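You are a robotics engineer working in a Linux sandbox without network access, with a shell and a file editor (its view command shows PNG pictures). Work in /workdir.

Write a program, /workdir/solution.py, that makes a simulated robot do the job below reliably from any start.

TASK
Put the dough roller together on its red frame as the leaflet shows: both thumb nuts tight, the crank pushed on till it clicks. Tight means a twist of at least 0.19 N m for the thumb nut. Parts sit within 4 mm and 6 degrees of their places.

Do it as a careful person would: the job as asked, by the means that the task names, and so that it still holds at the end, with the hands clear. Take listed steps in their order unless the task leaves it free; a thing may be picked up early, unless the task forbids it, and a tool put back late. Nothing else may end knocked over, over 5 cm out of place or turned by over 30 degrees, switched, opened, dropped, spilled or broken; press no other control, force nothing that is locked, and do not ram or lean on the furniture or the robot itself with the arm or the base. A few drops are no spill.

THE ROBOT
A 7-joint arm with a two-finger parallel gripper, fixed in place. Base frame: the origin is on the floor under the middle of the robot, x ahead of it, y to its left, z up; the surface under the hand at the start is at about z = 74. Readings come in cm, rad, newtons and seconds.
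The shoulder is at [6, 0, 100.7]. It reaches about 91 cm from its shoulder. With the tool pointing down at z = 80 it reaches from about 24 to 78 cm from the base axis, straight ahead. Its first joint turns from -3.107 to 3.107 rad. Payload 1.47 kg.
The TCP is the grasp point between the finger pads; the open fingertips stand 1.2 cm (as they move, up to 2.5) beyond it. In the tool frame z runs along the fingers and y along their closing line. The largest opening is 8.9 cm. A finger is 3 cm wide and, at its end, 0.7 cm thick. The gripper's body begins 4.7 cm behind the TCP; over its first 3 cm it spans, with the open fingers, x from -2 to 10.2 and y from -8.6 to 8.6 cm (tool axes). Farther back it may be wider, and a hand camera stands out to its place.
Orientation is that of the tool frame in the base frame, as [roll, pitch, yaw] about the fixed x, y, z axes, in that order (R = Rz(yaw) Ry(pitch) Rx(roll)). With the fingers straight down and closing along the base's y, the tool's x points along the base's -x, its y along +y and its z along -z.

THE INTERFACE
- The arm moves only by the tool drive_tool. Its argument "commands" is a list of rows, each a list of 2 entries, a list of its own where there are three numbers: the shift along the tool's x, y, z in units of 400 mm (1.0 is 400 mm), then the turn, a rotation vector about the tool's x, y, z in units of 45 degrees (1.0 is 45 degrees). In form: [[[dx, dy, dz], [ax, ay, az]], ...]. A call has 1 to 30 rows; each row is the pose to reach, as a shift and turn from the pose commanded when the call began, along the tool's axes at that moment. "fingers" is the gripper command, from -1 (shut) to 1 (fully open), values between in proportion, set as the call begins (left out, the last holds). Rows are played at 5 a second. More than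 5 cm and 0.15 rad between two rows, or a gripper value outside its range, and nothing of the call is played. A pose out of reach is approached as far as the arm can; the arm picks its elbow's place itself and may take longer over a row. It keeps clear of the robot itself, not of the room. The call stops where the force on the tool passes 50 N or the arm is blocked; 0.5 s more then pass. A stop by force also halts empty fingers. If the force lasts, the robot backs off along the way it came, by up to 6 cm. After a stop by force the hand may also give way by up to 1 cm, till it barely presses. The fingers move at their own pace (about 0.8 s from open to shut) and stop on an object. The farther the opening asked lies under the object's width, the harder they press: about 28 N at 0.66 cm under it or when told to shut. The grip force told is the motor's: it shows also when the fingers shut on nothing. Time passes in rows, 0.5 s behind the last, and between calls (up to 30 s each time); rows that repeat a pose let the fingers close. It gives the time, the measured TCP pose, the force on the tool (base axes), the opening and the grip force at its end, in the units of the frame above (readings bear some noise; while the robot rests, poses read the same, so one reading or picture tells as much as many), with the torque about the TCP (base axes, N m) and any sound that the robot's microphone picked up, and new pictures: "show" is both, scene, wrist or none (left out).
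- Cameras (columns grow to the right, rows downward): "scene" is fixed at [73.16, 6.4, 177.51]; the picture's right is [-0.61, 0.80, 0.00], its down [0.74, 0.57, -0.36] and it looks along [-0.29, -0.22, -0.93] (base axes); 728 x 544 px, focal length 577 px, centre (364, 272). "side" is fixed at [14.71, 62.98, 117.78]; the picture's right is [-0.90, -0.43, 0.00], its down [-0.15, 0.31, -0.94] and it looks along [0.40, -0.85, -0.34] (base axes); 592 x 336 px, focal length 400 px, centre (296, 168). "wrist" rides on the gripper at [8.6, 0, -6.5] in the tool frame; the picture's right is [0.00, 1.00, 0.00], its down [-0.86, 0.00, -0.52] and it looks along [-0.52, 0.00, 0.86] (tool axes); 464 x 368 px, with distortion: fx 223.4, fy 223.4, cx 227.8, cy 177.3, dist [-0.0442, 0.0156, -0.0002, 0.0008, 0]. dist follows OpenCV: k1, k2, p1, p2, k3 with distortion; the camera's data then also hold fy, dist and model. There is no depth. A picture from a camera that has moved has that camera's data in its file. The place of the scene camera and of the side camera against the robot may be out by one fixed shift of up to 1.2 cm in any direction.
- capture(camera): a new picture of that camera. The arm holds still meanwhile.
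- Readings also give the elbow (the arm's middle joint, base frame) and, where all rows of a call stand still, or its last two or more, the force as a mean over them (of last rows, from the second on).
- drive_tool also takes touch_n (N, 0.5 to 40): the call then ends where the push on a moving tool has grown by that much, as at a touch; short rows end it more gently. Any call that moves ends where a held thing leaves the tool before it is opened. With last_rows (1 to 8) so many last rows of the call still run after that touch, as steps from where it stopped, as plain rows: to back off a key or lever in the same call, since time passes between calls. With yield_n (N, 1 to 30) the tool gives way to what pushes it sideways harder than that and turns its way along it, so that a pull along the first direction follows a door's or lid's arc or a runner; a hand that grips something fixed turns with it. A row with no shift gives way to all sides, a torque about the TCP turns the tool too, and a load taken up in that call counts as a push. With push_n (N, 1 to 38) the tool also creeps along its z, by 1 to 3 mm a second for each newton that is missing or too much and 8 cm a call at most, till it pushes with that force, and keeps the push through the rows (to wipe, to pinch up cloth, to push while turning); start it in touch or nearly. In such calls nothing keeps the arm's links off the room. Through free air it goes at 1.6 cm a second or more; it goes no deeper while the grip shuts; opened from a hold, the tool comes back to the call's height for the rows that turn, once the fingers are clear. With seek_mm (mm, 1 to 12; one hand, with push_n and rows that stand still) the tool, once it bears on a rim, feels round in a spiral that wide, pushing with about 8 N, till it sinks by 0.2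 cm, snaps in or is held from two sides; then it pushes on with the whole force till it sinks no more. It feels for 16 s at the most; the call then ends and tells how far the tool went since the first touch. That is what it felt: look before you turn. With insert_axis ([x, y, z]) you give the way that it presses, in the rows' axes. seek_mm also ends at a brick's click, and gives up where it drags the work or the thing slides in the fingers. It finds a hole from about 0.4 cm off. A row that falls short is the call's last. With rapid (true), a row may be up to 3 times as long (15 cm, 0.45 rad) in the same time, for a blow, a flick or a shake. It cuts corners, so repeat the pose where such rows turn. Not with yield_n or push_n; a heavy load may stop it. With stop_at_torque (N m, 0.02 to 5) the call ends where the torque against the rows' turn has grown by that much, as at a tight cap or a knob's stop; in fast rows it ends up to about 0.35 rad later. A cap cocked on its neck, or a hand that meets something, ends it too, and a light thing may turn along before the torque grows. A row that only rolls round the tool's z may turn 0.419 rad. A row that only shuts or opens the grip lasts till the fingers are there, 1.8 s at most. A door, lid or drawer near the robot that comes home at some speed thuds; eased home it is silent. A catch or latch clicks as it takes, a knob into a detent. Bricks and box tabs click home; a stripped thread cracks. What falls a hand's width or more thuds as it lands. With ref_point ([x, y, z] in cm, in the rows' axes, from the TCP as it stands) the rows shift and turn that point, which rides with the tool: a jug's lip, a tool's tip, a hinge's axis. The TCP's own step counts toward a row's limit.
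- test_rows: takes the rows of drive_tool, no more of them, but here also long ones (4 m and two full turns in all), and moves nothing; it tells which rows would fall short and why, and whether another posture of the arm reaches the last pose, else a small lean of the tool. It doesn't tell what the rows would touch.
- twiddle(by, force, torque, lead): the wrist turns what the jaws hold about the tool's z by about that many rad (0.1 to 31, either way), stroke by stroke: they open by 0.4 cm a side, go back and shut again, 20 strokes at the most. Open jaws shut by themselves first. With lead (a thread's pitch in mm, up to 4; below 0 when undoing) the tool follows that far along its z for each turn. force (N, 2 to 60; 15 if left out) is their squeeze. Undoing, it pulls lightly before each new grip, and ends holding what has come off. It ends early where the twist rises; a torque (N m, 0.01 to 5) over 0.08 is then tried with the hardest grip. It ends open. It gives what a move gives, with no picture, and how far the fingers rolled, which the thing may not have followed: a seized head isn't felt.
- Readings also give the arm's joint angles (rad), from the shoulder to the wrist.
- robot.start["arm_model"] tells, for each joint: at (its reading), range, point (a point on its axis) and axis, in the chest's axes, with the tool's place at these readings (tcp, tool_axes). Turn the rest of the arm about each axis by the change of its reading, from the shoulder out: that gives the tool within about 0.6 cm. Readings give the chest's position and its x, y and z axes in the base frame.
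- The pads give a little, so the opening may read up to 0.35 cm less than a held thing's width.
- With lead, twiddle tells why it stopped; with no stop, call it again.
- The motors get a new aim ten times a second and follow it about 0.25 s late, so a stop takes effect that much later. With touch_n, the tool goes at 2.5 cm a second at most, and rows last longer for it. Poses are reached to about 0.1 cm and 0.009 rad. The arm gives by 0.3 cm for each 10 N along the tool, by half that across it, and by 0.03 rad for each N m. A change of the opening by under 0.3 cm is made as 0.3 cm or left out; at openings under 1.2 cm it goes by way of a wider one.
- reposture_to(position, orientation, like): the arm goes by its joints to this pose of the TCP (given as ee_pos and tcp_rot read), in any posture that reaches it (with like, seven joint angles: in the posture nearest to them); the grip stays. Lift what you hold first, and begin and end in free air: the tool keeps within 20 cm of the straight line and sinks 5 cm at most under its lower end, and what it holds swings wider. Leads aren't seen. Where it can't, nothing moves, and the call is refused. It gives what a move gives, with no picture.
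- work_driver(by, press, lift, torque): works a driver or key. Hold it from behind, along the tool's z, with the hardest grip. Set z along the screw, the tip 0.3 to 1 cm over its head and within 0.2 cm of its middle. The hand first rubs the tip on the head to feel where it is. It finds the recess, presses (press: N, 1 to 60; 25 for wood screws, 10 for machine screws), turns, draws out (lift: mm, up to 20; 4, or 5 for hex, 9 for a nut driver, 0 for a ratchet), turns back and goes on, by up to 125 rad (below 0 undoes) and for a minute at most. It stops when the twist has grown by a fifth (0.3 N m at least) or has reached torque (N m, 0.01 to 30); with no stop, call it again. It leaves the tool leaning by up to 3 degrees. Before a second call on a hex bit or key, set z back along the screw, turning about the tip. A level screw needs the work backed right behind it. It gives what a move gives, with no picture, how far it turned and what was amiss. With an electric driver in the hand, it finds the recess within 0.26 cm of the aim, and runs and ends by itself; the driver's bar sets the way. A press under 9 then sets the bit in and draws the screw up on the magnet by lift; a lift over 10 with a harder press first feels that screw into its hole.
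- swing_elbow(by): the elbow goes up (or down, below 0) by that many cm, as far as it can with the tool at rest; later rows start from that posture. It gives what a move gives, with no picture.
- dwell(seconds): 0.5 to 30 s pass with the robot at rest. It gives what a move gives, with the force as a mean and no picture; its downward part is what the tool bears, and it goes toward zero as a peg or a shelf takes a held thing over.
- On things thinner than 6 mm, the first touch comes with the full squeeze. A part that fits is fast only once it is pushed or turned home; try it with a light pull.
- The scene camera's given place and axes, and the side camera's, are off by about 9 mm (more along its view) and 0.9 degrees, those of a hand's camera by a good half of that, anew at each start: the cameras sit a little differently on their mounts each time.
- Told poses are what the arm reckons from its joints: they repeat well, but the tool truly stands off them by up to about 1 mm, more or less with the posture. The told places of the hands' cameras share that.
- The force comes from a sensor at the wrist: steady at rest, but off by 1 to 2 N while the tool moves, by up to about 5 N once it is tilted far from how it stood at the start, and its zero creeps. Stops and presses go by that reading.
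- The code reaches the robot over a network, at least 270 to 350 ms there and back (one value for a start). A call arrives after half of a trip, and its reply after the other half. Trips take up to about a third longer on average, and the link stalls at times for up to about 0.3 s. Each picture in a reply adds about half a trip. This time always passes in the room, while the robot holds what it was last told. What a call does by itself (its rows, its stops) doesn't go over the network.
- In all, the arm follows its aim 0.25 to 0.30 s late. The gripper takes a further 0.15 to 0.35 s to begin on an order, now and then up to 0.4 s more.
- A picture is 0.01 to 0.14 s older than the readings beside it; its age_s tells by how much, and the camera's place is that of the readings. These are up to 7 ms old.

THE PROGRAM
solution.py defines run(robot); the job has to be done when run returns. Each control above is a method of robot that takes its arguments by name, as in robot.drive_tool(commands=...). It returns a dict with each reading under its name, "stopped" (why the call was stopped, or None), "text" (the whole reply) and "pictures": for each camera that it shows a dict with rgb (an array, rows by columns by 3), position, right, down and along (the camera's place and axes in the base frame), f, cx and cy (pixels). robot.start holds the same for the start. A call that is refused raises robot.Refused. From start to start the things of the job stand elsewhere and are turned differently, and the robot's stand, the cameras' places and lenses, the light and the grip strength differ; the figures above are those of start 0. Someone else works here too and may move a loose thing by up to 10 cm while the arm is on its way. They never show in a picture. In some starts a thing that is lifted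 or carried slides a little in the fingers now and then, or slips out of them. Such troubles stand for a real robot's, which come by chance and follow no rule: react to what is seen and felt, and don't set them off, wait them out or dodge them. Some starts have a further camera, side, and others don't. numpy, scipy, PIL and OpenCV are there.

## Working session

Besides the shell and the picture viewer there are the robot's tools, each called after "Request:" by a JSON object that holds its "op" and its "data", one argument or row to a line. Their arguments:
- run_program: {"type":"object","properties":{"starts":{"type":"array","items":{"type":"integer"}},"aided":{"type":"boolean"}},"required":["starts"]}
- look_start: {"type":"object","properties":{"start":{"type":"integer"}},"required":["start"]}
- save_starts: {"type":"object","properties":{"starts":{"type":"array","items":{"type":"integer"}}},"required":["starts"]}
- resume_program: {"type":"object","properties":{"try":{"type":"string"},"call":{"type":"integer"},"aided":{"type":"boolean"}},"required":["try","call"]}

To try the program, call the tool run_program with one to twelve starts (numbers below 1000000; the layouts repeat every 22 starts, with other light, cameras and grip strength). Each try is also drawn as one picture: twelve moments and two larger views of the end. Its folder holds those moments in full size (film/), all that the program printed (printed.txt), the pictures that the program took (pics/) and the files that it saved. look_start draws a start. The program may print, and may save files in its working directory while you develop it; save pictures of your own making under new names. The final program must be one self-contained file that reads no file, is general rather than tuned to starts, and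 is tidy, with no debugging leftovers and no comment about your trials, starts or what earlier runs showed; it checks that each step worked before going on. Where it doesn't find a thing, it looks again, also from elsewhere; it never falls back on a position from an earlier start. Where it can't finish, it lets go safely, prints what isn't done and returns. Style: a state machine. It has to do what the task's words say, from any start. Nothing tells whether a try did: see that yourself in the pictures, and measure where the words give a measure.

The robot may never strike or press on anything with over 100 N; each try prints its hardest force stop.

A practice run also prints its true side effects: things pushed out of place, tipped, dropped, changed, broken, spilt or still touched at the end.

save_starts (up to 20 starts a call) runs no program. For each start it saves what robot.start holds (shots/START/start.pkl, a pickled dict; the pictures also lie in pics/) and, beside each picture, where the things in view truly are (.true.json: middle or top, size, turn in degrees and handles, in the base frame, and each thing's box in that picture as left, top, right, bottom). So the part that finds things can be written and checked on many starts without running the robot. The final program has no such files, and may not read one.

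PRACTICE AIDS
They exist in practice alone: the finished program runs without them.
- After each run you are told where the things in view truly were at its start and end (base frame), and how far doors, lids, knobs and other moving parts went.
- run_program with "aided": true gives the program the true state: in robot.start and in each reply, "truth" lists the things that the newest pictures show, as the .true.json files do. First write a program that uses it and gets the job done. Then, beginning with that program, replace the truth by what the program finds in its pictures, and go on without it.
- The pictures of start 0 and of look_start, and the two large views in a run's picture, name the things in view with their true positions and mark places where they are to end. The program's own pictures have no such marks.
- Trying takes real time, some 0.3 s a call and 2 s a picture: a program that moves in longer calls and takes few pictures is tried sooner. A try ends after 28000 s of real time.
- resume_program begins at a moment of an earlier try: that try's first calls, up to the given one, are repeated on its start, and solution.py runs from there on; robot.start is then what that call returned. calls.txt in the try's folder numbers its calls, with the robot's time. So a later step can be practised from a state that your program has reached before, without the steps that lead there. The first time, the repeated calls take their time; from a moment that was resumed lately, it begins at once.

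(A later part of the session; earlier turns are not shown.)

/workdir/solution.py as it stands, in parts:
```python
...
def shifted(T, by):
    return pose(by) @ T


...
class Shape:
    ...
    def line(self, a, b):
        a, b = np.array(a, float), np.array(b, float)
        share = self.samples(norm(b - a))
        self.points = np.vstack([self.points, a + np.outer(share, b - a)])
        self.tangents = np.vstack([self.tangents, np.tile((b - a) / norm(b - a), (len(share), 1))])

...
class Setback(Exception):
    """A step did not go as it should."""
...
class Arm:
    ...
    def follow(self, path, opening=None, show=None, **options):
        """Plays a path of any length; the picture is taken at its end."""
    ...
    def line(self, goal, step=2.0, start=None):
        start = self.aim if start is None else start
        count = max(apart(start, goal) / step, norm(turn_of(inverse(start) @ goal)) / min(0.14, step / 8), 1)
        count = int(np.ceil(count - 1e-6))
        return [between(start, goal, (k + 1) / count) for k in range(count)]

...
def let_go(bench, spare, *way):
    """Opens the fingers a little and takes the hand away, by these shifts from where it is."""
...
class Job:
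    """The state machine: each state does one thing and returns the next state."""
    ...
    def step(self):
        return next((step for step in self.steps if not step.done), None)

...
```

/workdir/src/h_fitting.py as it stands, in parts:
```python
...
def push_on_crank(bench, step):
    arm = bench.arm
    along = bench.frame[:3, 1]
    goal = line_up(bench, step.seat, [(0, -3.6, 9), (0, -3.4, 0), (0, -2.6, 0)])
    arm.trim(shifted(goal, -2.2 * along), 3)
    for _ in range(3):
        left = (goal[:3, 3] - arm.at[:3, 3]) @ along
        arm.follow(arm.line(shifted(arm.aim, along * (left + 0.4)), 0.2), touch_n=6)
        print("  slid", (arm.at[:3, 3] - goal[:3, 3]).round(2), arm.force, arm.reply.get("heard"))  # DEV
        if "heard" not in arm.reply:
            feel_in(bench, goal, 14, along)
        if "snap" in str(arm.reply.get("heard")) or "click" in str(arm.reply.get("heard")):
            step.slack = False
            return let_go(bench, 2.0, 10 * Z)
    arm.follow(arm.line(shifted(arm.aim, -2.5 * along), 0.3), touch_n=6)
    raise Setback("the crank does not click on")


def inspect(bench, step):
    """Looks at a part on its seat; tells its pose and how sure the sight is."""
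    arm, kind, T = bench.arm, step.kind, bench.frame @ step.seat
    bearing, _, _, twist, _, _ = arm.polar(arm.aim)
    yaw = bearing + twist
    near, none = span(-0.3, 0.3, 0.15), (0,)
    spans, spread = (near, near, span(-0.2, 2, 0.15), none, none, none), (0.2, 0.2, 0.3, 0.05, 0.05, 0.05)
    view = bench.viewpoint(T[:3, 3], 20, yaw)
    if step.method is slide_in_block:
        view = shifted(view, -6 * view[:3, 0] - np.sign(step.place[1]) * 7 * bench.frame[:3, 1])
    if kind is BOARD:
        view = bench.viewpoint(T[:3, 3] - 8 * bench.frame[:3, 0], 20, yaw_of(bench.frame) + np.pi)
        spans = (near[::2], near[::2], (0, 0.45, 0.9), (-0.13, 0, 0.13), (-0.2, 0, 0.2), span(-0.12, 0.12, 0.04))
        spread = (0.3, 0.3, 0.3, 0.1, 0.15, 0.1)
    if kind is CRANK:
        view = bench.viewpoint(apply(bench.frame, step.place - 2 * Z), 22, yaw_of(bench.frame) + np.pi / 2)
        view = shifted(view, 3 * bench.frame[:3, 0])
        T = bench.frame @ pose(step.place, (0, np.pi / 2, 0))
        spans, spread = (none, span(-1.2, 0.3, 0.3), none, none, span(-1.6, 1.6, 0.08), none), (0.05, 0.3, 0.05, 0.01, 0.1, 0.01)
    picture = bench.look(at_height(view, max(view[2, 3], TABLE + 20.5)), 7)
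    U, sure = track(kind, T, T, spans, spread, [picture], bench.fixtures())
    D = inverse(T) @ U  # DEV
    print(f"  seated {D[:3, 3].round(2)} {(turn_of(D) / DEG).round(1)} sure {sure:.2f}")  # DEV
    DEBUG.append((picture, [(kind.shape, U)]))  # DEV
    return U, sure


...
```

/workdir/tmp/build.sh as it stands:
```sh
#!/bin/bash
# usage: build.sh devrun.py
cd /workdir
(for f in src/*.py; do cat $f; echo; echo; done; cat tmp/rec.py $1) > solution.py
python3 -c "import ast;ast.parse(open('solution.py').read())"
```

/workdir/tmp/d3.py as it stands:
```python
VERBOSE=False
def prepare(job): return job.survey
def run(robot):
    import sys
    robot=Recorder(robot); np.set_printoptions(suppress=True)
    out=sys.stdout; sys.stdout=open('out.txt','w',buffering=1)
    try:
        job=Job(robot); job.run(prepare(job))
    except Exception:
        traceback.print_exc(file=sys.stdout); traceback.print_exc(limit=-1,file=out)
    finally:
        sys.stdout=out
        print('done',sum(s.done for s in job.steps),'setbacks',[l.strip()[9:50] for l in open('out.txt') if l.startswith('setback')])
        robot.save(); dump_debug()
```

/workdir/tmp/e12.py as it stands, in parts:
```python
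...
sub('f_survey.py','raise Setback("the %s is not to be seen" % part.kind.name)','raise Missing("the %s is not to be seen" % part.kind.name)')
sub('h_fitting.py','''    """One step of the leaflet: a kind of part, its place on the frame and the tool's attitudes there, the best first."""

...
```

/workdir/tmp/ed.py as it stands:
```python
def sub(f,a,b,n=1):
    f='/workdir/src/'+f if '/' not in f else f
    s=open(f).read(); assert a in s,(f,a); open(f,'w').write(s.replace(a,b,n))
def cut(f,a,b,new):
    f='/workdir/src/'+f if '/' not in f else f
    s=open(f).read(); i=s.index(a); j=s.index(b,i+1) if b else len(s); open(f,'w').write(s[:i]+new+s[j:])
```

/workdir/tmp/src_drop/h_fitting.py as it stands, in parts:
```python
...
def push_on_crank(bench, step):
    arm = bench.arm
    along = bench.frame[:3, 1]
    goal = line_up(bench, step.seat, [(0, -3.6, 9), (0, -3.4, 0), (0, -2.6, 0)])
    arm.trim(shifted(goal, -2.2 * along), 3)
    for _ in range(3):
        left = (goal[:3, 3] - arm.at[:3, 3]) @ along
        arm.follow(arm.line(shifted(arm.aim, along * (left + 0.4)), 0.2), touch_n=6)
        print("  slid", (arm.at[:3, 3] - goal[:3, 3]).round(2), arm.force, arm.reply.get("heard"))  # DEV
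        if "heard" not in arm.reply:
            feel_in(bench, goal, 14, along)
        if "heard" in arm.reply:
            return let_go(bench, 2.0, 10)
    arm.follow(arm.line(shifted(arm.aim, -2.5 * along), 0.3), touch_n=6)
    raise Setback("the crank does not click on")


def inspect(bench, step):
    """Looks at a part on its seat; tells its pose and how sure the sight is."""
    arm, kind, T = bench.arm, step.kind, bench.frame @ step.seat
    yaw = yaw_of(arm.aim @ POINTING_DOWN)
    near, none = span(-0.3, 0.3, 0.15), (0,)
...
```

```bash
cd /workdir/tmp; cat > e13.py <<'E'
from ed import *
cut('h_fitting.py','''        if "snap" in str(''','def inspect','''        if "heard" in arm.reply:
            break
    else:
        if arm.follow(arm.line(shifted(arm.aim, -2.5 * along), 0.3), touch_n=6):
            raise Setback("the crank does not click on")
    step.slack = False
    let_go(bench, 2.0, 10 * Z)


''')
E
python3 e13.py; cd ..; cat > tmp/final.py <<'E'
import glob,re
parts=[]
for f in sorted(glob.glob('/workdir/src/*.py')):
    parts.append(''.join(l for l in open(f) if not l.rstrip().endswith('# DEV')).strip('\n'))
parts.append('def run(robot):\n    job = Job(robot)\n    job.run(job.survey)')
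s='\n\n\n'.join(parts)+'\n'
assert 'DEBUG' not in s and 'DEV' not in s
compile(s,'solution.py','exec')
open('/workdir/solution.py','w').write(s)
print(len(s.splitlines()),'lines')
E
python3 tmp/final.py; python3 -m pyflakes solution.py 2>&1 | head; grep -n "print(" solution.py; cp solution.py tmp/clean_a.py; tmp/build.sh tmp/d3.py
```

```text
1954 lines
python3.13: No module named pyflakes
1826:                print("setback:", setback)
1947:                print("setback:", setback)
1949:        print("Not done: " + ", ".join(undone) if undone else "The dough roller is put together.")
```

Request:
{"op": "run_program", "data": {
  "starts": [44,45,46,47,48,49,50,51]
}}

```text
start 44: the program ran to its end; ended at 702 s after 215 calls; force stops 0; side effects: none; picture: runs/019_start44/film.png
truly, at the start (base frame, cm): brass bearing block middle [58.5, -53.7, 74.9], turned 139.0 degrees; brass bearing block middle [50.3, -48.3, 74.9], turned -135.0 degrees; spacer block middle [39.3, -2.8, 75.7], turned 152.0 degrees; spacer block middle [48.3, -26.1, 75.7], turned -47.0 degrees; top block middle [55.1, -35.1, 75.2], turned 163.0 degrees; top block middle [42.8, -18.9, 75.2], turned -168.0 degrees; long-axled roller middle [43.5, 12.4, 76.4], turned 6.0 degrees; short-axled roller middle [50.4, 14.1, 76.4], turned 6.0 degrees; feed board middle [71.0, -1.7, 74.5], turned 173.0 degrees; feed board middle [71.3, -22.3, 74.5], turned -162.0 degrees; top plate middle [62.4, 16.0, 74.5], turned 69.0 degrees; crank middle [72.5, -31.0, 74.9], turned 9.0 degrees; thumb nut middle [65.3, -40.2, 74.7], turned 36.0 degrees; thumb nut middle [48.1, -34.3, 74.7], turned -180.0 degrees
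truly, at the end (base frame, cm): brass bearing block middle [55.8, -6.9, 80.1], turned -90.0 degrees; brass bearing block middle [55.9, -20.1, 80.1], turned -90.0 degrees; spacer block middle [55.9, -20.1, 82.7], turned 90.0 degrees; spacer block middle [55.8, -6.9, 82.7], turned 90.0 degrees; top block middle [55.8, -6.9, 85.7], turned -90.0 degrees; top block middle [55.8, -20.1, 85.7], turned -89.0 degrees; long-axled roller middle [55.8, -14.0, 80.9], turned 0.0 degrees; short-axled roller middle [55.8, -12.9, 84.4], turned 0.0 degrees; feed board middle [51.4, -13.4, 81.9], turned 90.0 degrees; feed board middle [60.2, -13.4, 81.9], turned 91.0 degrees; top plate middle [62.4, 16.0, 74.5], turned 69.0 degrees; crank middle [72.5, -31.0, 74.9], turned 9.0 degrees; thumb nut middle [65.3, -40.2, 74.7], turned 36.0 degrees; thumb nut middle [48.1, -34.3, 74.7], turned -180.0 degrees; roller rest middle [47.0, 13.2, 75.0], turned -84.0 degrees; chilled dough ball middle [51.7, 36.4, 75.6], turned -108.0 degrees
done 10 setbacks ['the top plate is not to be seen', 'the top plate is not to be seen', 'the top plate is not to be seen']
real 949 in calls 732

start 45: the program ran to its end; ended at 844 s after 251 calls; force stops 0; side effects: none; picture: runs/019_start45/film.png
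truly, at the start (base frame, cm): brass bearing block middle [56.9, -2.7, 74.9], turned 49.0 degrees; brass bearing block middle [40.4, -20.3, 74.9], turned -15.0 degrees; spacer block middle [74.3, -34.3, 75.7], turned 46.0 degrees; spacer block middle [51.3, -40.4, 75.7], turned 141.0 degrees; top block middle [56.2, -52.2, 75.2], turned 54.0 degrees; top block middle [43.0, -39.7, 75.2], turned 170.0 degrees; long-axled roller middle [42.0, 2.6, 76.4], turned -15.0 degrees; short-axled roller middle [49.1, 1.8, 76.4], turned -15.0 degrees; feed board middle [68.3, -7.4, 74.5], turned -47.0 degrees; feed board middle [66.8, -52.5, 74.5], turned 124.0 degrees; top plate middle [64.1, 12.2, 74.5], turned 109.0 degrees; crank middle [59.9, -41.5, 74.9], turned -5.0 degrees; thumb nut middle [70.1, -22.3, 74.7], turned -27.0 degrees; thumb nut middle [75.2, -43.5, 74.7], turned -170.0 degrees
truly, at the end (base frame, cm): brass bearing block middle [55.8, -11.9, 80.1], turned 90.0 degrees; brass bearing block middle [55.8, -25.0, 80.1], turned 90.0 degrees; spacer block middle [55.8, -11.8, 82.7], turned 90.0 degrees; spacer block middle [55.8, -25.1, 82.7], turned -90.0 degrees; top block middle [55.8, -11.9, 85.7], turned 91.0 degrees; top block middle [55.8, -25.1, 85.7], turned -90.0 degrees; long-axled roller middle [55.8, -18.9, 80.9], turned 0.0 degrees; short-axled roller middle [55.8, -17.9, 84.4], turned 0.0 degrees; feed board middle [51.4, -18.4, 81.9], turned -90.0 degrees; feed board middle [60.2, -18.4, 81.9], turned 90.0 degrees; top plate middle [64.1, 12.2, 74.5], turned 109.0 degrees; crank middle [59.9, -41.5, 74.9], turned -5.0 degrees; thumb nut middle [70.1, -22.3, 74.7], turned -27.0 degrees; thumb nut middle [75.2, -43.5, 74.7], turned -170.0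 degrees; roller rest middle [45.4, 2.2, 75.0], turned -105.0 degrees; chilled dough ball middle [63.7, 31.4, 75.6], turned -108.0 degrees
done 10 setbacks ['the part has left the fingers', 'the top plate is not to be seen', 'the top plate is not to be seen', 'the top plate is not to be seen']
real 1208 in calls 952

start 46: the program ran to its end; ended at 808 s after 240 calls; force stops 0; side effects: none; picture: runs/019_start46/film.png
truly, at the start (base frame, cm): brass bearing block middle [56.4, -37.7, 74.9], turned -150.0 degrees; brass bearing block middle [67.9, -26.6, 74.9], turned 133.0 degrees; spacer block middle [56.0, -31.2, 75.7], turned -26.0 degrees; spacer block middle [36.4, -30.3, 75.7], turned -12.0 degrees; top block middle [66.5, -12.9, 75.2], turned 89.0 degrees; top block middle [69.3, -19.1, 75.2], turned 160.0 degrees; long-axled roller middle [45.3, 29.8, 76.4], turned -10.0 degrees; short-axled roller middle [52.4, 29.5, 76.4], turned -10.0 degrees; feed board middle [68.7, 16.6, 74.5], turned -89.0 degrees; feed board middle [40.4, -13.1, 74.5], turned -160.0 degrees; top plate middle [68.8, 31.7, 74.5], turned -138.0 degrees; crank middle [56.3, -20.4, 74.9], turned 16.0 degrees; thumb nut middle [79.7, -32.3, 74.7], turned 90.0 degrees; thumb nut middle [59.6, -11.4, 74.7], turned -135.0 degrees; roller rest middle [48.9, 29.7, 75.0], turned -100.0 degrees
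truly, at the end (base frame, cm): brass bearing block middle [55.8, 8.1, 80.1], turned 90.0 degrees; spacer block middle [55.8, 8.1, 82.7], turned 90.0 degrees; spacer block middle [55.8, -5.1, 82.7], turned 90.0 degrees; top block middle [55.8, -5.1, 85.7], turned 89.0 degrees; top block middle [55.8, 8.1, 85.7], turned 89.0 degrees; long-axled roller middle [55.8, 1.0, 80.9], turned 0.0 degrees; short-axled roller middle [55.8, 2.1, 84.4], turned 0.0 degrees; feed board middle [60.2, 1.6, 81.9], turned 91.0 degrees; feed board middle [51.3, 1.6, 81.9], turned -90.0 degrees; top plate middle [68.8, 31.7, 74.5], turned -138.0 degrees; crank middle [56.3, -20.4, 74.9], turned 16.0 degrees; thumb nut middle [79.7, -32.3, 74.7], turned 90.0 degrees; thumb nut middle [59.6, -11.4, 74.7], turned -135.0 degrees; roller rest middle [48.9, 29.7, 75.0], turned -100.0 degrees
done 10 setbacks ['the fingers did not get hold of the space', 'the part has left the fingers', 'the top plate is not to be seen', 'the top plate is not to be seen', 'the top plate is not to be seen']
real 1113 in calls 872

start 47: the program ran to its end; ended at 991 s after 213 calls; force stops 0; side effects: none; picture: runs/019_start47/film.png
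truly, at the start (base frame, cm): brass bearing block middle [38.4, -29.0, 74.9], turned 165.0 degrees; brass bearing block middle [52.6, -37.8, 74.9], turned 122.0 degrees; spacer block middle [29.4, -43.1, 75.7], turned -88.0 degrees; spacer block middle [47.1, -35.9, 75.7], turned 156.0 degrees; top block middle [42.0, -56.0, 75.2], turned 39.0 degrees; top block middle [27.1, -38.0, 75.2], turned 47.0 degrees; long-axled roller middle [43.6, -1.3, 76.4], turned -22.0 degrees; short-axled roller middle [50.5, -3.0, 76.4], turned -22.0 degrees; feed board middle [70.0, -18.5, 74.5], turned -162.0 degrees; feed board middle [70.7, -32.1, 74.5], turned -73.0 degrees; top plate middle [77.3, 2.1, 74.5], turned 13.0 degrees; crank middle [61.3, -37.9, 74.9], turned 15.0 degrees; thumb nut middle [52.9, -44.5, 74.7], turned 105.0 degrees; thumb nut middle [68.9, -57.4, 74.7], turned -38.0 degrees
truly, at the end (base frame, cm): brass bearing block middle [55.8, -30.1, 80.1], turned -91.0 degrees; brass bearing block middle [55.8, -16.9, 80.1], turned 90.0 degrees; spacer block middle [55.8, -16.9, 82.7], turned -90.0 degrees; spacer block middle [55.8, -30.1, 82.7], turned -89.0 degrees; top block middle [55.8, -16.9, 85.7], turned -89.0 degrees; top block middle [55.8, -30.1, 85.7], turned 90.0 degrees; long-axled roller middle [55.8, -23.9, 80.9], turned 0.0 degrees; short-axled roller middle [55.8, -22.9, 84.4], turned 0.0 degrees; feed board middle [72.0, -33.7, 75.5], turned 110.0 degrees; feed board middle [70.7, -32.1, 74.5], turned -73.0 degrees; top plate middle [77.3, 2.1, 74.5], turned 13.0 degrees; crank middle [61.3, -37.9, 74.9], turned 15.0 degrees; thumb nut middle [52.9, -44.5, 74.7], turned 105.0 degrees; thumb nut middle [68.9, -57.4, 74.7], turned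 -38.0 degrees
done 8 setbacks ['the part has left the fingers', 'the part has left the fingers', 'the feed board is not to be seen', 'the feed board is not to be seen', 'the feed board is not to be seen']
real 1427 in calls 915

start 48: the program ran to its end; ended at 941 s after 245 calls; force stops 0; side effects: none; picture: runs/019_start48/film.png
truly, at the start (base frame, cm): brass bearing block middle [66.5, -32.1, 74.9], turned 76.0 degrees; brass bearing block middle [61.4, -20.8, 74.9], turned -156.0 degrees; spacer block middle [58.9, -28.1, 75.7], turned 77.0 degrees; spacer block middle [39.7, -16.7, 75.7], turned -109.0 degrees; top block middle [77.7, -41.6, 75.2], turned -20.0 degrees; top block middle [49.6, -28.3, 75.2], turned 125.0 degrees; long-axled roller middle [46.0, 20.9, 76.4], turned -32.0 degrees; short-axled roller middle [52.5, 18.1, 76.4], turned -32.0 degrees; feed board middle [65.2, 13.1, 74.5], turned 67.0 degrees; feed board middle [78.2, -14.3, 74.5], turned -84.0 degrees; top plate middle [70.8, -10.4, 74.5], turned 89.0 degrees; crank middle [69.2, -26.0, 74.9], turned 10.0 degrees; thumb nut middle [53.0, -41.7, 74.7], turned -31.0 degrees; thumb nut middle [48.5, -13.7, 74.7], turned -128.0 degrees; roller rest middle [49.4, 19.5, 75.0], turned -121.0 degrees
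truly, at the end (base frame, cm): brass bearing block middle [60.8, 3.2, 80.1], turned 90.0 degrees; brass bearing block middle [60.8, -10.1, 80.1], turned -90.0 degrees; spacer block middle [60.8, 3.2, 82.7], turned 90.0 degrees; spacer block middle [60.9, -10.1, 82.7], turned -90.0 degrees; top block middle [60.8, 3.1, 85.7], turned -90.0 degrees; top block middle [60.8, -10.1, 85.7], turned 90.0 degrees; long-axled roller middle [60.9, -3.7, 80.9], turned -180.0 degrees; short-axled roller middle [60.8, -2.9, 84.4], turned 0.0 degrees; feed board middle [56.4, -3.4, 81.9], turned 90.0 degrees; feed board middle [65.2, -3.4, 81.9], turned 91.0 degrees; top plate middle [60.9, -3.4, 87.4], turned -90.0 degrees; crank middle [60.9, -14.3, 78.7], turned 15.0 degrees; thumb nut middle [58.8, 3.1, 88.7], turned -21.0 degrees; thumb nut middle [62.8, -10.1, 88.7], turned -154.0 degrees; roller rest middle [49.3, 19.5, 75.0], turned -121.0 degrees
done 14 setbacks []
real 1281 in calls 1105

start 49: the program ran to its end; ended at 1609 s after 344 calls; force stops 0; side effects: none; picture: runs/019_start49/film.png
truly, at the start (base frame, cm): brass bearing block middle [59.1, -40.2, 74.9], turned -179.0 degrees; brass bearing block middle [69.3, -39.4, 74.9], turned -13.0 degrees; spacer block middle [38.1, -35.8, 75.7], turned 100.0 degrees; spacer block middle [42.0, -23.3, 75.7], turned 87.0 degrees; top block middle [47.4, -12.3, 75.2], turned -3.0 degrees; top block middle [59.5, -27.3, 75.2], turned -141.0 degrees; long-axled roller middle [47.2, 9.1, 76.4], turned 18.0 degrees; short-axled roller middle [53.5, 12.1, 76.4], turned 18.0 degrees; feed board middle [73.6, -3.2, 74.5], turned -141.0 degrees; feed board middle [73.7, -17.6, 74.5],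 turned -84.0 degrees; top plate middle [68.5, 11.9, 74.5], turned -81.0 degrees; crank middle [74.0, -29.3, 74.9], turned 8.0 degrees; thumb nut middle [62.8, -49.1, 74.7], turned -160.0 degrees; thumb nut middle [47.7, -38.6, 74.7], turned 179.0 degrees
truly, at the end (base frame, cm): brass bearing block middle [60.8, -20.1, 80.1], turned -90.0 degrees; brass bearing block middle [60.8, -6.9, 80.1], turned -90.0 degrees; spacer block middle [60.9, -6.8, 82.7], turned 90.0 degrees; spacer block middle [60.8, -20.1, 82.7], turned 90.0 degrees; top block middle [60.9, -20.1, 85.7], turned 89.0 degrees; top block middle [60.9, -6.9, 85.7], turned -90.0 degrees; long-axled roller middle [60.8, -13.8, 80.9], turned 0.0 degrees; short-axled roller middle [60.9, -12.8, 84.4], turned 180.0 degrees; feed board middle [68.8, 5.5, 75.5], turned -175.0 degrees; feed board middle [73.7, -17.6, 74.5], turned -84.0 degrees; top plate middle [68.5, 11.9, 74.5], turned -81.0 degrees; crank middle [74.0, -29.3, 74.9], turned 8.0 degrees; thumb nut middle [62.8, -49.1, 74.7], turned -160.0 degrees; thumb nut middle [47.7, -38.6, 74.7], turned 179.0 degrees
done 8 setbacks ['the feed board is not to be seen', 'the feed board is not to be seen', 'the feed board is not to be seen']
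real 2103 in calls 1419

start 50: the program ran to its end; ended at 1231 s after 371 calls; force stops 0; side effects: none; picture: runs/019_start50/film.png
truly, at the start (base frame, cm): brass bearing block middle [38.0, -2.6, 74.9], turned 75.0 degrees; brass bearing block middle [33.5, -12.7, 74.9], turned 174.0 degrees; spacer block middle [41.6, -17.3, 75.7], turned -86.0 degrees; spacer block middle [44.7, -26.6, 75.7], turned -57.0 degrees; top block middle [53.2, -38.3, 75.2], turned 129.0 degrees; top block middle [78.2, -23.6, 75.2], turned 120.0 degrees; long-axled roller middle [44.3, 21.8, 76.4], turned -32.0 degrees; short-axled roller middle [50.7, 18.9, 76.4], turned -32.0 degrees; feed board middle [70.4, 8.9, 74.5], turned 3.0 degrees; feed board middle [64.6, -8.9, 74.5], turned -164.0 degrees; top plate middle [69.8, 31.4, 74.5], turned -36.0 degrees; crank middle [66.7, -21.9, 74.9], turned 16.0 degrees; thumb nut middle [75.6, -30.4, 74.7], turned -74.0 degrees; thumb nut middle [59.9, -30.7, 74.7], turned -138.0 degrees
truly, at the end (base frame, cm): brass bearing block middle [55.8, 8.2, 80.1], turned 90.0 degrees; brass bearing block middle [55.8, -5.0, 80.1], turned -90.0 degrees; spacer block middle [55.8, -5.1, 82.7], turned -90.0 degrees; spacer block middle [55.8, 8.2, 82.7], turned -90.0 degrees; top block middle [55.8, -5.1, 85.7], turned 90.0 degrees; top block middle [55.8, 8.2, 85.7], turned -90.0 degrees; long-axled roller middle [55.8, 1.0, 80.9], turned 0.0 degrees; short-axled roller middle [55.8, 2.3, 84.4], turned 0.0 degrees; feed board middle [60.2, 1.6, 81.9], turned -89.0 degrees; feed board middle [51.4, 1.6, 81.9], turned -90.0 degrees; top plate middle [69.8, 31.4, 74.5], turned -36.0 degrees; crank middle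 [66.7, -21.9, 74.9], turned 16.0 degrees; thumb nut middle [75.6, -30.4, 74.7], turned -74.0 degrees; thumb nut middle [59.9, -30.7, 74.7], turned -138.0 degrees; roller rest middle [47.6, 20.3, 75.0], turned -122.0 degrees
done 10 setbacks ['the spacer block does not sit right', 'no free way', 'the spacer block does not go in', 'the spacer block does not go in', 'the part has left the fingers', 'the top block is not on its seat', 'the fingers met something on their way do', 'the part has left the fingers', 'the top plate is not to be seen', 'the top plate is not to be seen', 'the top plate is not to be seen']
real 1689 in calls 1348

start 51: the program ran to its end; ended at 515 s after 111 calls; force stops 0; side effects: none; picture: runs/019_start51/film.png
truly, at the start (base frame, cm): brass bearing block middle [69.2, -37.6, 74.9], turned 91.0 degrees; brass bearing block middle [58.4, 17.1, 74.9], turned 84.0 degrees; spacer block middle [46.6, -24.9, 75.7], turned -96.0 degrees; spacer block middle [58.4, -13.8, 75.7], turned 54.0 degrees; top block middle [48.0, -20.3, 75.2], turned -72.0 degrees; top block middle [53.0, -35.8, 75.2], turned -60.0 degrees; long-axled roller middle [42.0, 25.5, 76.4], turned -6.0 degrees; short-axled roller middle [49.0, 25.7, 76.4], turned -6.0 degrees; feed board middle [35.7, -0.8, 74.5], turned -43.0 degrees; feed board middle [72.6, -5.4, 74.5], turned 90.0 degrees; top plate middle [62.3, 34.2, 74.5], turned -47.0 degrees; crank middle [59.9, -21.0, 74.9], turned 27.0 degrees; thumb nut middle [73.0, -23.4, 74.7], turned 123.0 degrees; thumb nut middle [38.6, -9.9, 74.7], turned 144.0 degrees
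truly, at the end (base frame, cm): brass bearing block middle [55.8, 8.1, 80.1], turned 90.0 degrees; brass bearing block middle [55.8, -5.1, 80.1], turned 90.0 degrees; spacer block middle [55.8, -5.1, 82.7], turned -90.0 degrees; spacer block middle [61.4, 1.5, 76.4], turned 134.0 degrees; top block middle [48.0, -20.3, 75.2], turned -72.0 degrees; top block middle [53.0, -35.8, 75.2], turned -60.0 degrees; long-axled roller middle [55.8, 1.2, 80.9], turned 0.0 degrees; short-axled roller middle [49.0, 25.7, 76.4], turned -6.0 degrees; feed board middle [35.7, -0.8, 74.5], turned -43.0 degrees; feed board middle [72.6, -5.4, 74.5], turned 90.0 degrees; top plate middle [62.3, 34.2, 74.5], turned -47.0 degrees; crank middle [59.9, -21.0, 74.9], turned 27.0 degrees; thumb nut middle [73.0, -23.4, 74.7], turned 123.0 degrees; thumb nut middle [38.6, -9.9, 74.7], turned 144.0 degrees; roller rest middle [45.6, 25.6, 75.0], turned -96.0 degrees
done 4 setbacks ['the part has left the fingers', 'there is no way to take the spacer block', 'there is no way to take the spacer block', 'there is no way to take the spacer block', 'there is no way to take the spacer block', 'there is no way to take the spacer block', 'the spacer block cannot be brought to a b', 'the spacer block cannot be brought to a b', 'the spacer block cannot be brought to a b', 'the spacer block cannot be brought to a b', 'the spacer block cannot be brought to a b', 'the spacer block cannot be brought to a b']
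real 856 in calls 463
```

```bash
cd /workdir; for s in 44 45 46 49; do echo == $s; head -8 runs/019_start$s/out.txt | cut -c1-170; done; echo; sed -n '/lost at/,$p' runs/019_start47/out.txt | cut -c1-170 | head -50
```

```text
== 44
  find top plate [([62.5, 15.9, 74.0], 0, '', 0.98), ([68.6, -1.8, 74.0], 0, '', 0.31)]
brass bearing block # 6 t 27.9 fit [-48.  66.  83. 184.   0.   0.] 3.4
  took [-0.05 -0.08] sure 1.69 w 1.89
  hold [-0.02  0.03 -0.14] [ 0.   0.6 -0. ] sure 1.75 w 1.89
  frame [-0.05  0.02] 0.01
  lowered [-0.02 -0.02  2.1 ] want 2.08 F [ 0.2  0.5 -0.3]
  seated [-0.02 -0.04  0.04] [0.2 0.1 0.1] sure 1.48
brass bearing block # 18 t 86.0 move [-46.  75.  83. 185.   8.   1.] 4.7
== 45
  find top plate [([64.0, 12.3, 74.0], 0, '', 1.0), ([66.9, -6.0, 74.0], 0, '', 0.33)]
  find crank [([57.8, -41.0, 74.9], 0, '', 0.58), ([57.7, -57.4, 74.9], 0, '', 0.29)]
brass bearing block # 6 t 27.7 fit [-31.  40.  83. 105.   0.   0.] 3.4
  took [-0.07  0.03] sure 1.88 w 1.92
  hold [ 0.19 -0.11 -0.05] [-0.1  0.4  0. ] sure 1.79 w 1.92
  frame [-0.03  0.05] 0.02
  lowered [-0.01  0.03  1.99] want 2.00 F [ 0.  -0.3 -0.9]
  seated [ 0.1  -0.03 -0.14] [ 0.1 -1.6  0. ] sure 1.20
== 46
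  find top plate [([69.1, 31.8, 74.0], 0, '', 0.71), ([69.0, 18.4, 74.0], 0, '', 0.32)]
  find feed boar [([69.0, 16.6, 74.0], 0, '', 0.75), ([67.3, 29.9, 74.0], 0, '', 0.26)]
  find brass bea [([56.4, -37.6, 74.0], 0, '', 0.64), ([56.9, -39.0, 74.0], 0, '', 0.14)]
  find spacer bl [([55.9, -31.0, 74.0], 0, '', 0.69), ([73.5, 33.6, 74.0], 0, '', 0.2)]
  find thumb nut [([79.6, -32.5, 74.0], 0, '', 0.73), ([72.5, 37.5, 74.0], 0, '', 0.09)]
brass bearing block # 7 t 27.0 fit [-37.  63.  83. 153.   0.   0.] 3.4
  took [-0.02  0.07] sure 1.66 w 1.88
  hold [ 0.12  0.06 -0.04] [-0. -0. -0.] sure 1.45 w 1.88
== 49
  find top plate [([68.6, 11.9, 74.0], 0, '', 1.08), ([73.9, -15.7, 74.0], 0, '', 0.35)]
brass bearing block # 6 t 28.3 fit [-37.  67.  83. 128.   0.   0.] 3.4
  see top block moved 0.10 sure 0.44
  find top block [([59.1, -28.9, 74.0], 0, '', 0.57), ([60.2, -30.1, 74.0], 0, '', 0.09)]
  took [-0.05  0.13] sure 1.68 w 1.87
  hold [ 0.26  0.12 -0.09] [ 0.   0.1 -0.1] sure 1.54 w 1.87
  frame [0.01 0.03] -0.02
  lowered [ 0.04 -0.03  2.02] want 2.02 F [-0.1 -0.2 -0.5]

  lost at [-10.  -21.3  10.4] # 100
  find top plate [([51.1, -34.3, 74.0], 0, '', 0.22), ([53.9, -40.0, 74.0], 0, '', 0.22)]
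  find top block [([49.5, -49.0, 75.0], 1, '', 1.42), ([48.0, -49.7, 76.4], 3, '', 0.42)]
  find top block [([49.5, -49.0, 75.0], 1, '', 1.25), ([48.3, -49.3, 75.6], 2, '', 0.27)]
top block # 104 t 313.7 move [-50.  66.  83.  93.  -1.  28.] 4.7
  took [-0.16  0.12] sure 1.28 w 3.2
  hold [ 0.3   0.11 -0.14] [ 0.   0.3 -0. ] sure 1.42 w 3.2
  find top block [([43.1, -40.5, 74.0], 0, '', 1.28), ([43.1, -40.5, 76.4], 3, '', 0.99)]
top block # 116 t 349.6 fit [-47.  55.  84. 179.  -0.   0.] 3.4
  took [-0.05  0.2 ] sure 0.81 w 1.88
  hold [ 0.13  0.03 -0.05] [-0.   0.5 -0.2] sure 1.21 w 1.88
  frame [0.05 0.06] 0.04
  lowered [-0.03  0.04  0.76] want 0.75 F [0.3 0.3 0.3]
  seated [ 0.06 -0.11  0.07] [-0.5 -0.4  1. ] sure 0.81
feed board # 128 t 378.5 move [-16.  67.  82. 214.   0.   0.] 6.5
  took [-0.04  0.25] sure 0.97 w 5.02
  hold [-0.01 -0.04 -0.01] [0.1 0.1 0.1] sure 0.98 w 5.02
feed board # 138 t 400.7 move [ -6.  65.  82. 180.  -4.  -0.] 6.0
  took [-0.1   0.14] sure 1.13 w 5.05
setback: the part has left the fingers
  lost at [ 8.5  1.6 22.1] # 144
  find top plate [([71.4, -23.3, 74.0], 0, '', 0.15), ([74.4, -10.8, 74.0], 0, '', 0.14)]
  find feed boar [([72.0, -20.3, 76.5], 1, '', 0.24), ([77.2, -11.8, 76.5], 1, '', 0.16)]
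  find top plate [([75.8, -38.6, 74.0], 0, '', 0.19), ([74.4, -10.8, 74.0], 0, '', 0.12)]
  find feed boar [([74.7, 1.7, 74.0], 0, 't', 0.44), ([74.6, -0.2, 74.0], 0, '', 0.21)]
  find top plate [([75.5, -43.6, 74.0], 0, '', 0.24), ([75.9, -47.8, 74.0], 0, '', 0.17)]
  find feed boar [([66.5, -27.2, 76.5], 1, '', 0.23), ([66.0, -22.0, 74.0], 0, '', 0.18)]
  find top plate [([75.5, -47.9, 74.0], 0, '', 0.17), ([75.7, -43.5, 74.0], 0, '', 0.17)]
  find feed boar [([58.2, -39.8, 79.2], 2, '', 0.16), ([65.9, -21.1, 74.0], 0, '', 0.14)]
  find top plate [([77.4, 2.3, 74.0], 0, '', 1.13), ([64.5, -0.8, 74.0], 0, '', 0.4)]
  find feed boar [([78.6, 1.2, 76.5], 1, '', 0.6), ([78.4, 1.7, 79.2], 3, '', 0.52)]
  find feed boar [([79.9, 2.6, 74.0], 0, '', 0.38), ([78.4, 5.0, 79.5], 3, 't', 0.3)]
  find top plate [([77.4, 2.3, 74.0], 0, '', 1.11), ([73.1, 1.2, 74.0], 0, '', 0.36)]
  find feed boar [([74.9, 1.5, 74.0], 0, '', 0.38), ([79.9, 2.7, 74.0], 0, '', 0.37)]
  find top plate [([23.1, -23.2, 74.0], 0, '', 0.3), ([46.0, -23.9, 74.0], 0, '', 0.29)]
  find feed boar [([48.1, -22.9, 76.5], 1, '', 0.34), ([49.3, -26.7, 79.9], 3, '', 0.26)]
  find top plate [([46.0, -23.3, 74.0], 0, '', 0.22), ([22.4, -32.1, 74.0], 0, '', 0.19)]
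  find feed boar [([50.5, -24.6, 77.2], 1, '', 0.29), ([50.3, -21.4, 77.2], 1, '', 0.28)]
  find top plate [([23.3, 4.9, 74.0], 0, '', 0.35), ([23.4, -0.9, 74.0], 0, '', 0.29)]
  find feed boar [([27.7, 4.9, 76.5], 1, '', 0.27), ([52.5, 15.2, 76.5], 1, '', 0.26)]
  find top plate [([22.7, 7.7, 74.0], 0, '', 0.22), ([58.1, 16.4, 74.0], 0, '', 0.17)]
  find feed boar [([54.4, 20.6, 76.5], 1, '', 0.39), ([54.3, 19.4, 78.1], 1, 't', 0.38)]
  find top plate [([61.6, -79.8, 74.0], 0, '', 0.28), ([68.9, -79.8, 74.0], 0, '', 0.26)]
  find feed boar [([78.6, -80.0, 76.5], 1, '', 0.17), ([59.2, -58.7, 76.5], 1, '', 0.14)]
  find top plate [([69.2, -80.0, 74.0], 0, '', 0.2), ([63.2, -79.9, 74.0], 0, '', 0.18)]
  find feed boar [([53.6, -78.1, 76.5], 1, '', 0.2), ([53.7, -78.1, 76.3], 1, 't', 0.18)]
  find top plate [([27.9, -80.1, 74.0], 0, '', 0.29), ([35.2, -80.1, 74.0], 0, '', 0.28)]
  find feed boar [([52.8, -42.6, 76.5], 1, '', 0.21), ([51.1, -43.4, 76.5], 1, '', 0.2)]
  find top plate [([27.9, -80.1, 74.0], 0, '', 0.2), ([35.3, -80.1, 74.0], 0, '', 0.18)]
  find feed boar [([21.6, -65.4, 77.4], 1, 't', 0.48), ([22.2, -64.2, 76.5], 1, '', 0.17)]
```

```bash
cd /workdir; echo == 50; grep -v "^  see\|^  frame\|find top plate" runs/019_start50/out.txt | cut -c1-170 | sed -n '15,110p'; echo == 51; tail -n +18 runs/019_start51/out.txt | cut -c1-170 | head -32
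```

```text
== 50
  hold [-0.06  0.07 -0.12] [-0.   0.2  0.1] sure 1.31 w 3.17
  lowered [ 0.05 -0.07  0.13] want -0.20 F [ 0.3  0.1 -1.5]
  seated [-0.01 -0.1  -0.07] [-0.5 -0.   0.6] sure 1.47
spacer block # 44 t 153.4 fit [-26.  40.  85. 210.   0.   0.] 3.4
  took [-0.07  0.02] sure 0.69 w 1.89
  hold [ 0.17  0.02 -0.13] [-0.2 -0.1  0.2] sure 0.83 w 1.89
  lowered [ 0.03 -0.03  0.16] want 0.00 F [ 0.6 -0.1  0.1]
  seated [0.11 0.13 0.38] [ 1.  -0.3  0.4] sure 0.85
setback: the spacer block does not sit right
spacer block # 57 t 183.8 fit [ -6.  50.  92. 186.   0.   1.] 3.4
  took [ 0.18 -0.12] sure 0.00 w 1.92
setback: no free way
  hold [-0.12 -0.07 -0.22] [-0.3 -6.7 -0.2] sure 0.87 w 1.92
  lowered [-0.04  0.06  6.16] want 0.04 F [-1.8  1.3  0. ]
  felt [-0.2   0.13  5.02] F [-1.82  1.12  4.29] None stopped in row 3: it sank and bears again, or is held from two sides; 
  lowered [-0.2   0.13  5.01] want 0.04 F [1.1 0.1 0.4]
  felt [ 0.02 -0.03  4.29] F [ 0.19 -0.67  7.1 ] None stopped in row 3: it sank and bears again, or is held from two sides; 
  lowered [ 0.04 -0.01  4.1 ] want 0.04 F [ 2.   0.1 -2.8]
  felt [0.12 0.06 3.02] F [1.18 0.12 6.15] None stopped in row 3: it sank and bears again, or is held from two sides; 
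setback: the spacer block does not go in
  hold [ 0.14 -0.02 -0.16] [ 0.3 -5.2 -0. ] sure 0.65 w 1.92
  lowered [-0.02  0.02  6.34] want 0.26 F [-1.   0.7  0. ]
  felt [-0.17  0.07  5.41] F [-1.66  0.59  4.5 ] None stopped in row 3: it sank and bears again, or is held from two sides; 
  lowered [-0.16  0.07  5.41] want 0.26 F [1.2 0.5 0.3]
  felt [0.05 0.05 4.89] F [0.21 0.3  7.06] None stopped in row 3: it sank and bears again, or is held from two sides; 
  lowered [0.06 0.06 4.88] want 0.26 F [0.9 0.2 0. ]
  felt [0.26 0.14 4.06] F [0.38 0.57 6.99] None stopped in row 3: it sank and bears again, or is held from two sides; 
setback: the spacer block does not go in
  hold [-0.22  0.01  0.61] [ 0.3  6.8 -0.6] sure 0.57 w 1.89
spacer block # 88 t 276.4 fit [-18.  48.  85. 178.   0.   0.] 3.4
  took [-0.04  0.09] sure 0.71 w 1.92
  hold [ 0.15 -0.01 -0.15] [ 0.1 -0.6  0.1] sure 0.81 w 1.92
  lowered [0.05 0.02 0.17] want 0.00 F [-0.4  0.   2.9]
  seated [0.05 0.   0.17] [ 0.5  0.3 -0.4] sure 0.91
spacer block # 100 t 300.9 fit [-35.  47.  85. 247.   0.   0.] 3.4
  took [-0.05 -0.14] sure 0.82 w 1.92
  hold [ 0.09 -0.07 -0.07] [-0.1  0.4 -0. ] sure 0.79 w 1.92
  lowered [0.06 0.06 0.08] want 0.00 F [0.4 0.1 2.2]
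  seated [-0.04 -0.01  0.21] [0.4 0.7 0.3] sure 1.26
short-axled roller # 112 t 331.5 fit [ 23.  49.  84. 214.   0.   0.] 4.7
  took [-0.01 -0.06] sure 1.27 w 3.17
  hold [-0.05  0.03 -0.1 ] [-0.   0.1  0.1] sure 1.20 w 3.17
  lowered [ 0.05 -0.01  0.08] want -0.20 F [ 0.5  0.3 -1.9]
  seated [0.04 0.01 0.02] [-0.1 -0.   0.2] sure 1.50
top block # 124 t 359.4 fit [-39.  61.  84. 258.   0.   0.] 3.4
  took [-0.06 -0.16] sure 1.07 w 1.92
setback: the part has left the fingers
  lost at [-0.  -6.6 16. ] # 130
  seated [-0.11  0.36 -0.09] [-1.2 -0.   0.9] sure 0.26
setback: the top block is not on its seat
  find top block [([58.9, -6.9, 76.4], 3, '', 0.33), ([55.7, -6.5, 75.0], 1, '', 0.3)]
  find top block [([74.0, 4.6, 76.8], 2, 't', 0.15), ([74.0, 4.5, 75.6], 2, '', 0.09)]
  find top block [([60.8, -7.1, 74.0], 0, '', 0.27), ([60.6, -8.5, 76.0], 1, '', 0.08)]
  find top block [([51.9, -27.8, 75.6], 2, '', 0.09), ([61.4, -8.5, 73.4], 0, 't', 0.08)]
  find top block [([17.3, -9.8, 75.0], 1, '', 0.35), ([19.1, -10.5, 75.0], 1, '', 0.1)]
  find top block [([17.4, 7.1, 73.8], 0, 't', 0.86), ([18.3, 7.7, 73.2], 0, 't', 0.28)]
  find top block [([66.0, 44.5, 74.0], 0, '', 0.12), ([64.1, 45.2, 75.0], 1, '', 0.08)]
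  find top block [([46.7, 48.6, 76.4], 3, 't', 0.36), ([58.7, 45.9, 74.7], 1, 't', 0.28)]
  find top block [([19.3, 19.4, 75.0], 1, '', 0.19), ([21.0, 17.6, 74.0], 0, '', 0.16)]
  find top block [([17.3, 19.2, 74.3], 1, 't', 0.61), ([19.2, 21.6, 76.5], 2, 't', 0.47)]
  find top block [([49.8, -34.2, 75.6], 2, '', 1.11), ([51.7, -34.6, 75.0], 1, '', 1.03)]
  find top block [([49.8, -34.2, 75.6], 2, '', 1.27), ([50.1, -34.1, 75.0], 1, '', 0.61)]
top block # 152 t 497.9 move [-39.  58.  83. 156. -26.  11.] 3.4
  took [-0.21  0.08] sure 1.12 w 1.89
  hold [ 0.03  0.06 -0.17] [-0.1 -0.3  0.1] sure 1.18 w 1.89
  find top block [([49.8, -33.1, 76.4], 3, '', 1.08), ([49.8, -33.1, 74.0], 0, '', 0.99)]
top block # 164 t 532.3 move [-36.  55.  83.  86.  -3. -52.] 3.4
  took [-0.13  0.  ] sure 1.01 w 1.92
  hold [0.05 0.1  0.17] [ 0.1 -1.3 -0.1] sure 1.51 w 1.92
  find top block [([50.6, -29.4, 75.6], 2, '', 1.13), ([50.9, -28.9, 75.0], 1, '', 0.43)]
top block # 176 t 570.6 move [-36.  53.  83. 270.  -0.  52.] 3.4
  took [-0.05  0.28] sure 0.71 w 1.89
  hold [-0.02  0.37 -0.09] [ 0.  -0.1  0. ] sure 1.11 w 1.89
  find top block [([52.2, -28.0, 74.0], 0, '', 1.14), ([52.2, -28.0, 76.4], 3, '', 0.89)]
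top block # 188 t 606.0 fit [-31.  54.  84. 268.   0.   0.] 3.4
  took [-0.02 -0.11] sure 1.25 w 1.89
  hold [-0.02 -0.18 -0.02] [ 0.1 -0.4 -0.2] sure 1.10 w 1.89
  lowered [0.02 0.   2.13] want 0.78 F [-0.2  0.6  0.4]
  felt [-0.14 -0.03  0.4 ] F [-0.37 -0.08  6.77] None 
  lowered [-0.15 -0.03  0.41] want 0.78 F [ 3.6  0.6 -0.2]
  seated [-0.01 -0.08  0.02] [-0.2 -0.4  1.3] sure 1.21
top block # 202 t 654.8 move [-19.  76.  83.  49.  10.  12.] 3.4
  took [-0.1  -0.22] sure 0.34 w 1.92
  hold [ 0.3  -0.08  0.16] [-0.1 -0.1 -0.2] sure 0.59 w 1.89
top block # 212 t 685.1 fit [-25.  58.  84. 179.   0.   0.] 3.4
  took [-0.05 -0.05] sure 1.19 w 1.92
  hold [-0.02  0.07  0.05] [ 0.  -0.3 -0.1] sure 0.93 w 1.92
  lowered [-0.05 -0.02  1.99] want 0.70 F [-0.4  0.5  0.7]
  felt [-0.15 -0.02  0.36] F [0.05 0.59 7.2 ] None 
  lowered [-0.2   0.02  0.39] want 0.70 F [ 0.4 -2.8  2.4]
  seated [ 0.01 -0.03  0.09] [-1.1 -0.4  0.4] sure 0.85
feed board # 226 t 732.5 move [ -7.  63.  83. 203. -13.  -5.] 6.5
setback: the fingers met something on their way down
feed board # 230 t 743.2 move [ -8.  61.  82. 203.   0.   0.] 6.5
  took [-0.1   0.19] sure 0.80 w 5.06
  hold [-0.11 -0.09 -0.09] [-0.  -0.2  0. ] sure 0.83 w 5.06
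== 51
long-axled roller # 40 t 139.3 fit [ 36.  45.  84. 228.   0.   0.] 4.7
  took [-0.05 -0.11] sure 1.19 w 3.16
  hold [ 0.01 -0.05 -0.04] [-0.   0.3 -0.1] sure 1.31 w 3.16
  frame [-0.01 -0.08] -0.00
  lowered [-0.06  0.06  0.02] want -0.20 F [ 0.3  0.2 -2.1]
  seated [ 0.06  0.06 -0.1 ] [-0.1  0.   0.3] sure 1.56
spacer block # 52 t 171.9 fit [-32.  48.  85. 205.  -0.  -0.] 2.9
  took [-0.08  0.02] sure 0.78 w 1.92
  hold [ 0.02  0.02 -0.07] [ 0.1 -0.  -0.1] sure 0.84 w 1.92
  frame [-0.06 -0.06] 0.12
  lowered [-0.06  0.    5.58] want 0.00 F [-0.1  0.5 -1. ]
  felt [-0.06 -0.08  0.05] F [-2.09 -0.24  4.77] None stopped in row 3: it sank and bears again, or is held from two sides; 
  lowered [-0.06 -0.08  0.05] want 0.00 F [-0.6  0.8 -0.2]
  seated [-0.01  0.07  0.07] [-0.3  0.6  0. ] sure 1.03
spacer block # 66 t 217.8 fit [-15.  54.  85. 159.   0.   0.] 3.4
  took [-0.06  0.03] sure 0.94 w 1.92
setback: the part has left the fingers
  lost at [13.6  3.2  6.3] # 72
  find top plate [([66.6, 0.1, 74.0], 0, '', 0.25), ([74.4, 8.9, 74.0], 0, '', 0.11)]
  find spacer bl [([60.3, 0.1, 76.2], 2, '', 1.15), ([61.9, 1.5, 74.6], 0, '', 0.58)]
  find spacer bl [([61.3, 2.8, 75.1], 2, 't', 1.69), ([59.5, 4.3, 74.8], 1, 't', 0.91)]
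  find spacer bl [([62.8, 2.5, 76.2], 2, '', 1.6), ([59.1, -1.2, 76.2], 2, '', 0.58)]
setback: there is no way to take the spacer block
  find spacer bl [([62.8, 2.5, 76.2], 2, '', 1.45), ([59.0, -1.1, 76.2], 2, '', 0.55)]
setback: there is no way to take the spacer block
  find spacer bl [([62.8, 2.5, 76.2], 2, '', 1.58), ([59.1, -1.1, 76.2], 2, '', 0.64)]
setback: there is no way to take the spacer block
  find spacer bl [([62.8, 2.5, 76.2], 2, '', 1.58), ([62.5, 2.9, 75.6], 1, '', 0.49)]
setback: there is no way to take the spacer block
  find spacer bl [([62.8, 2.5, 76.2], 2, '', 1.49), ([59.1, -1.0, 76.2], 2, '', 0.66)]
setback: there is no way to take the spacer block
  find spacer bl [([62.8, 2.5, 76.2], 2, '', 1.44), ([59.2, -1.1, 76.2], 2, '', 0.54)]
```

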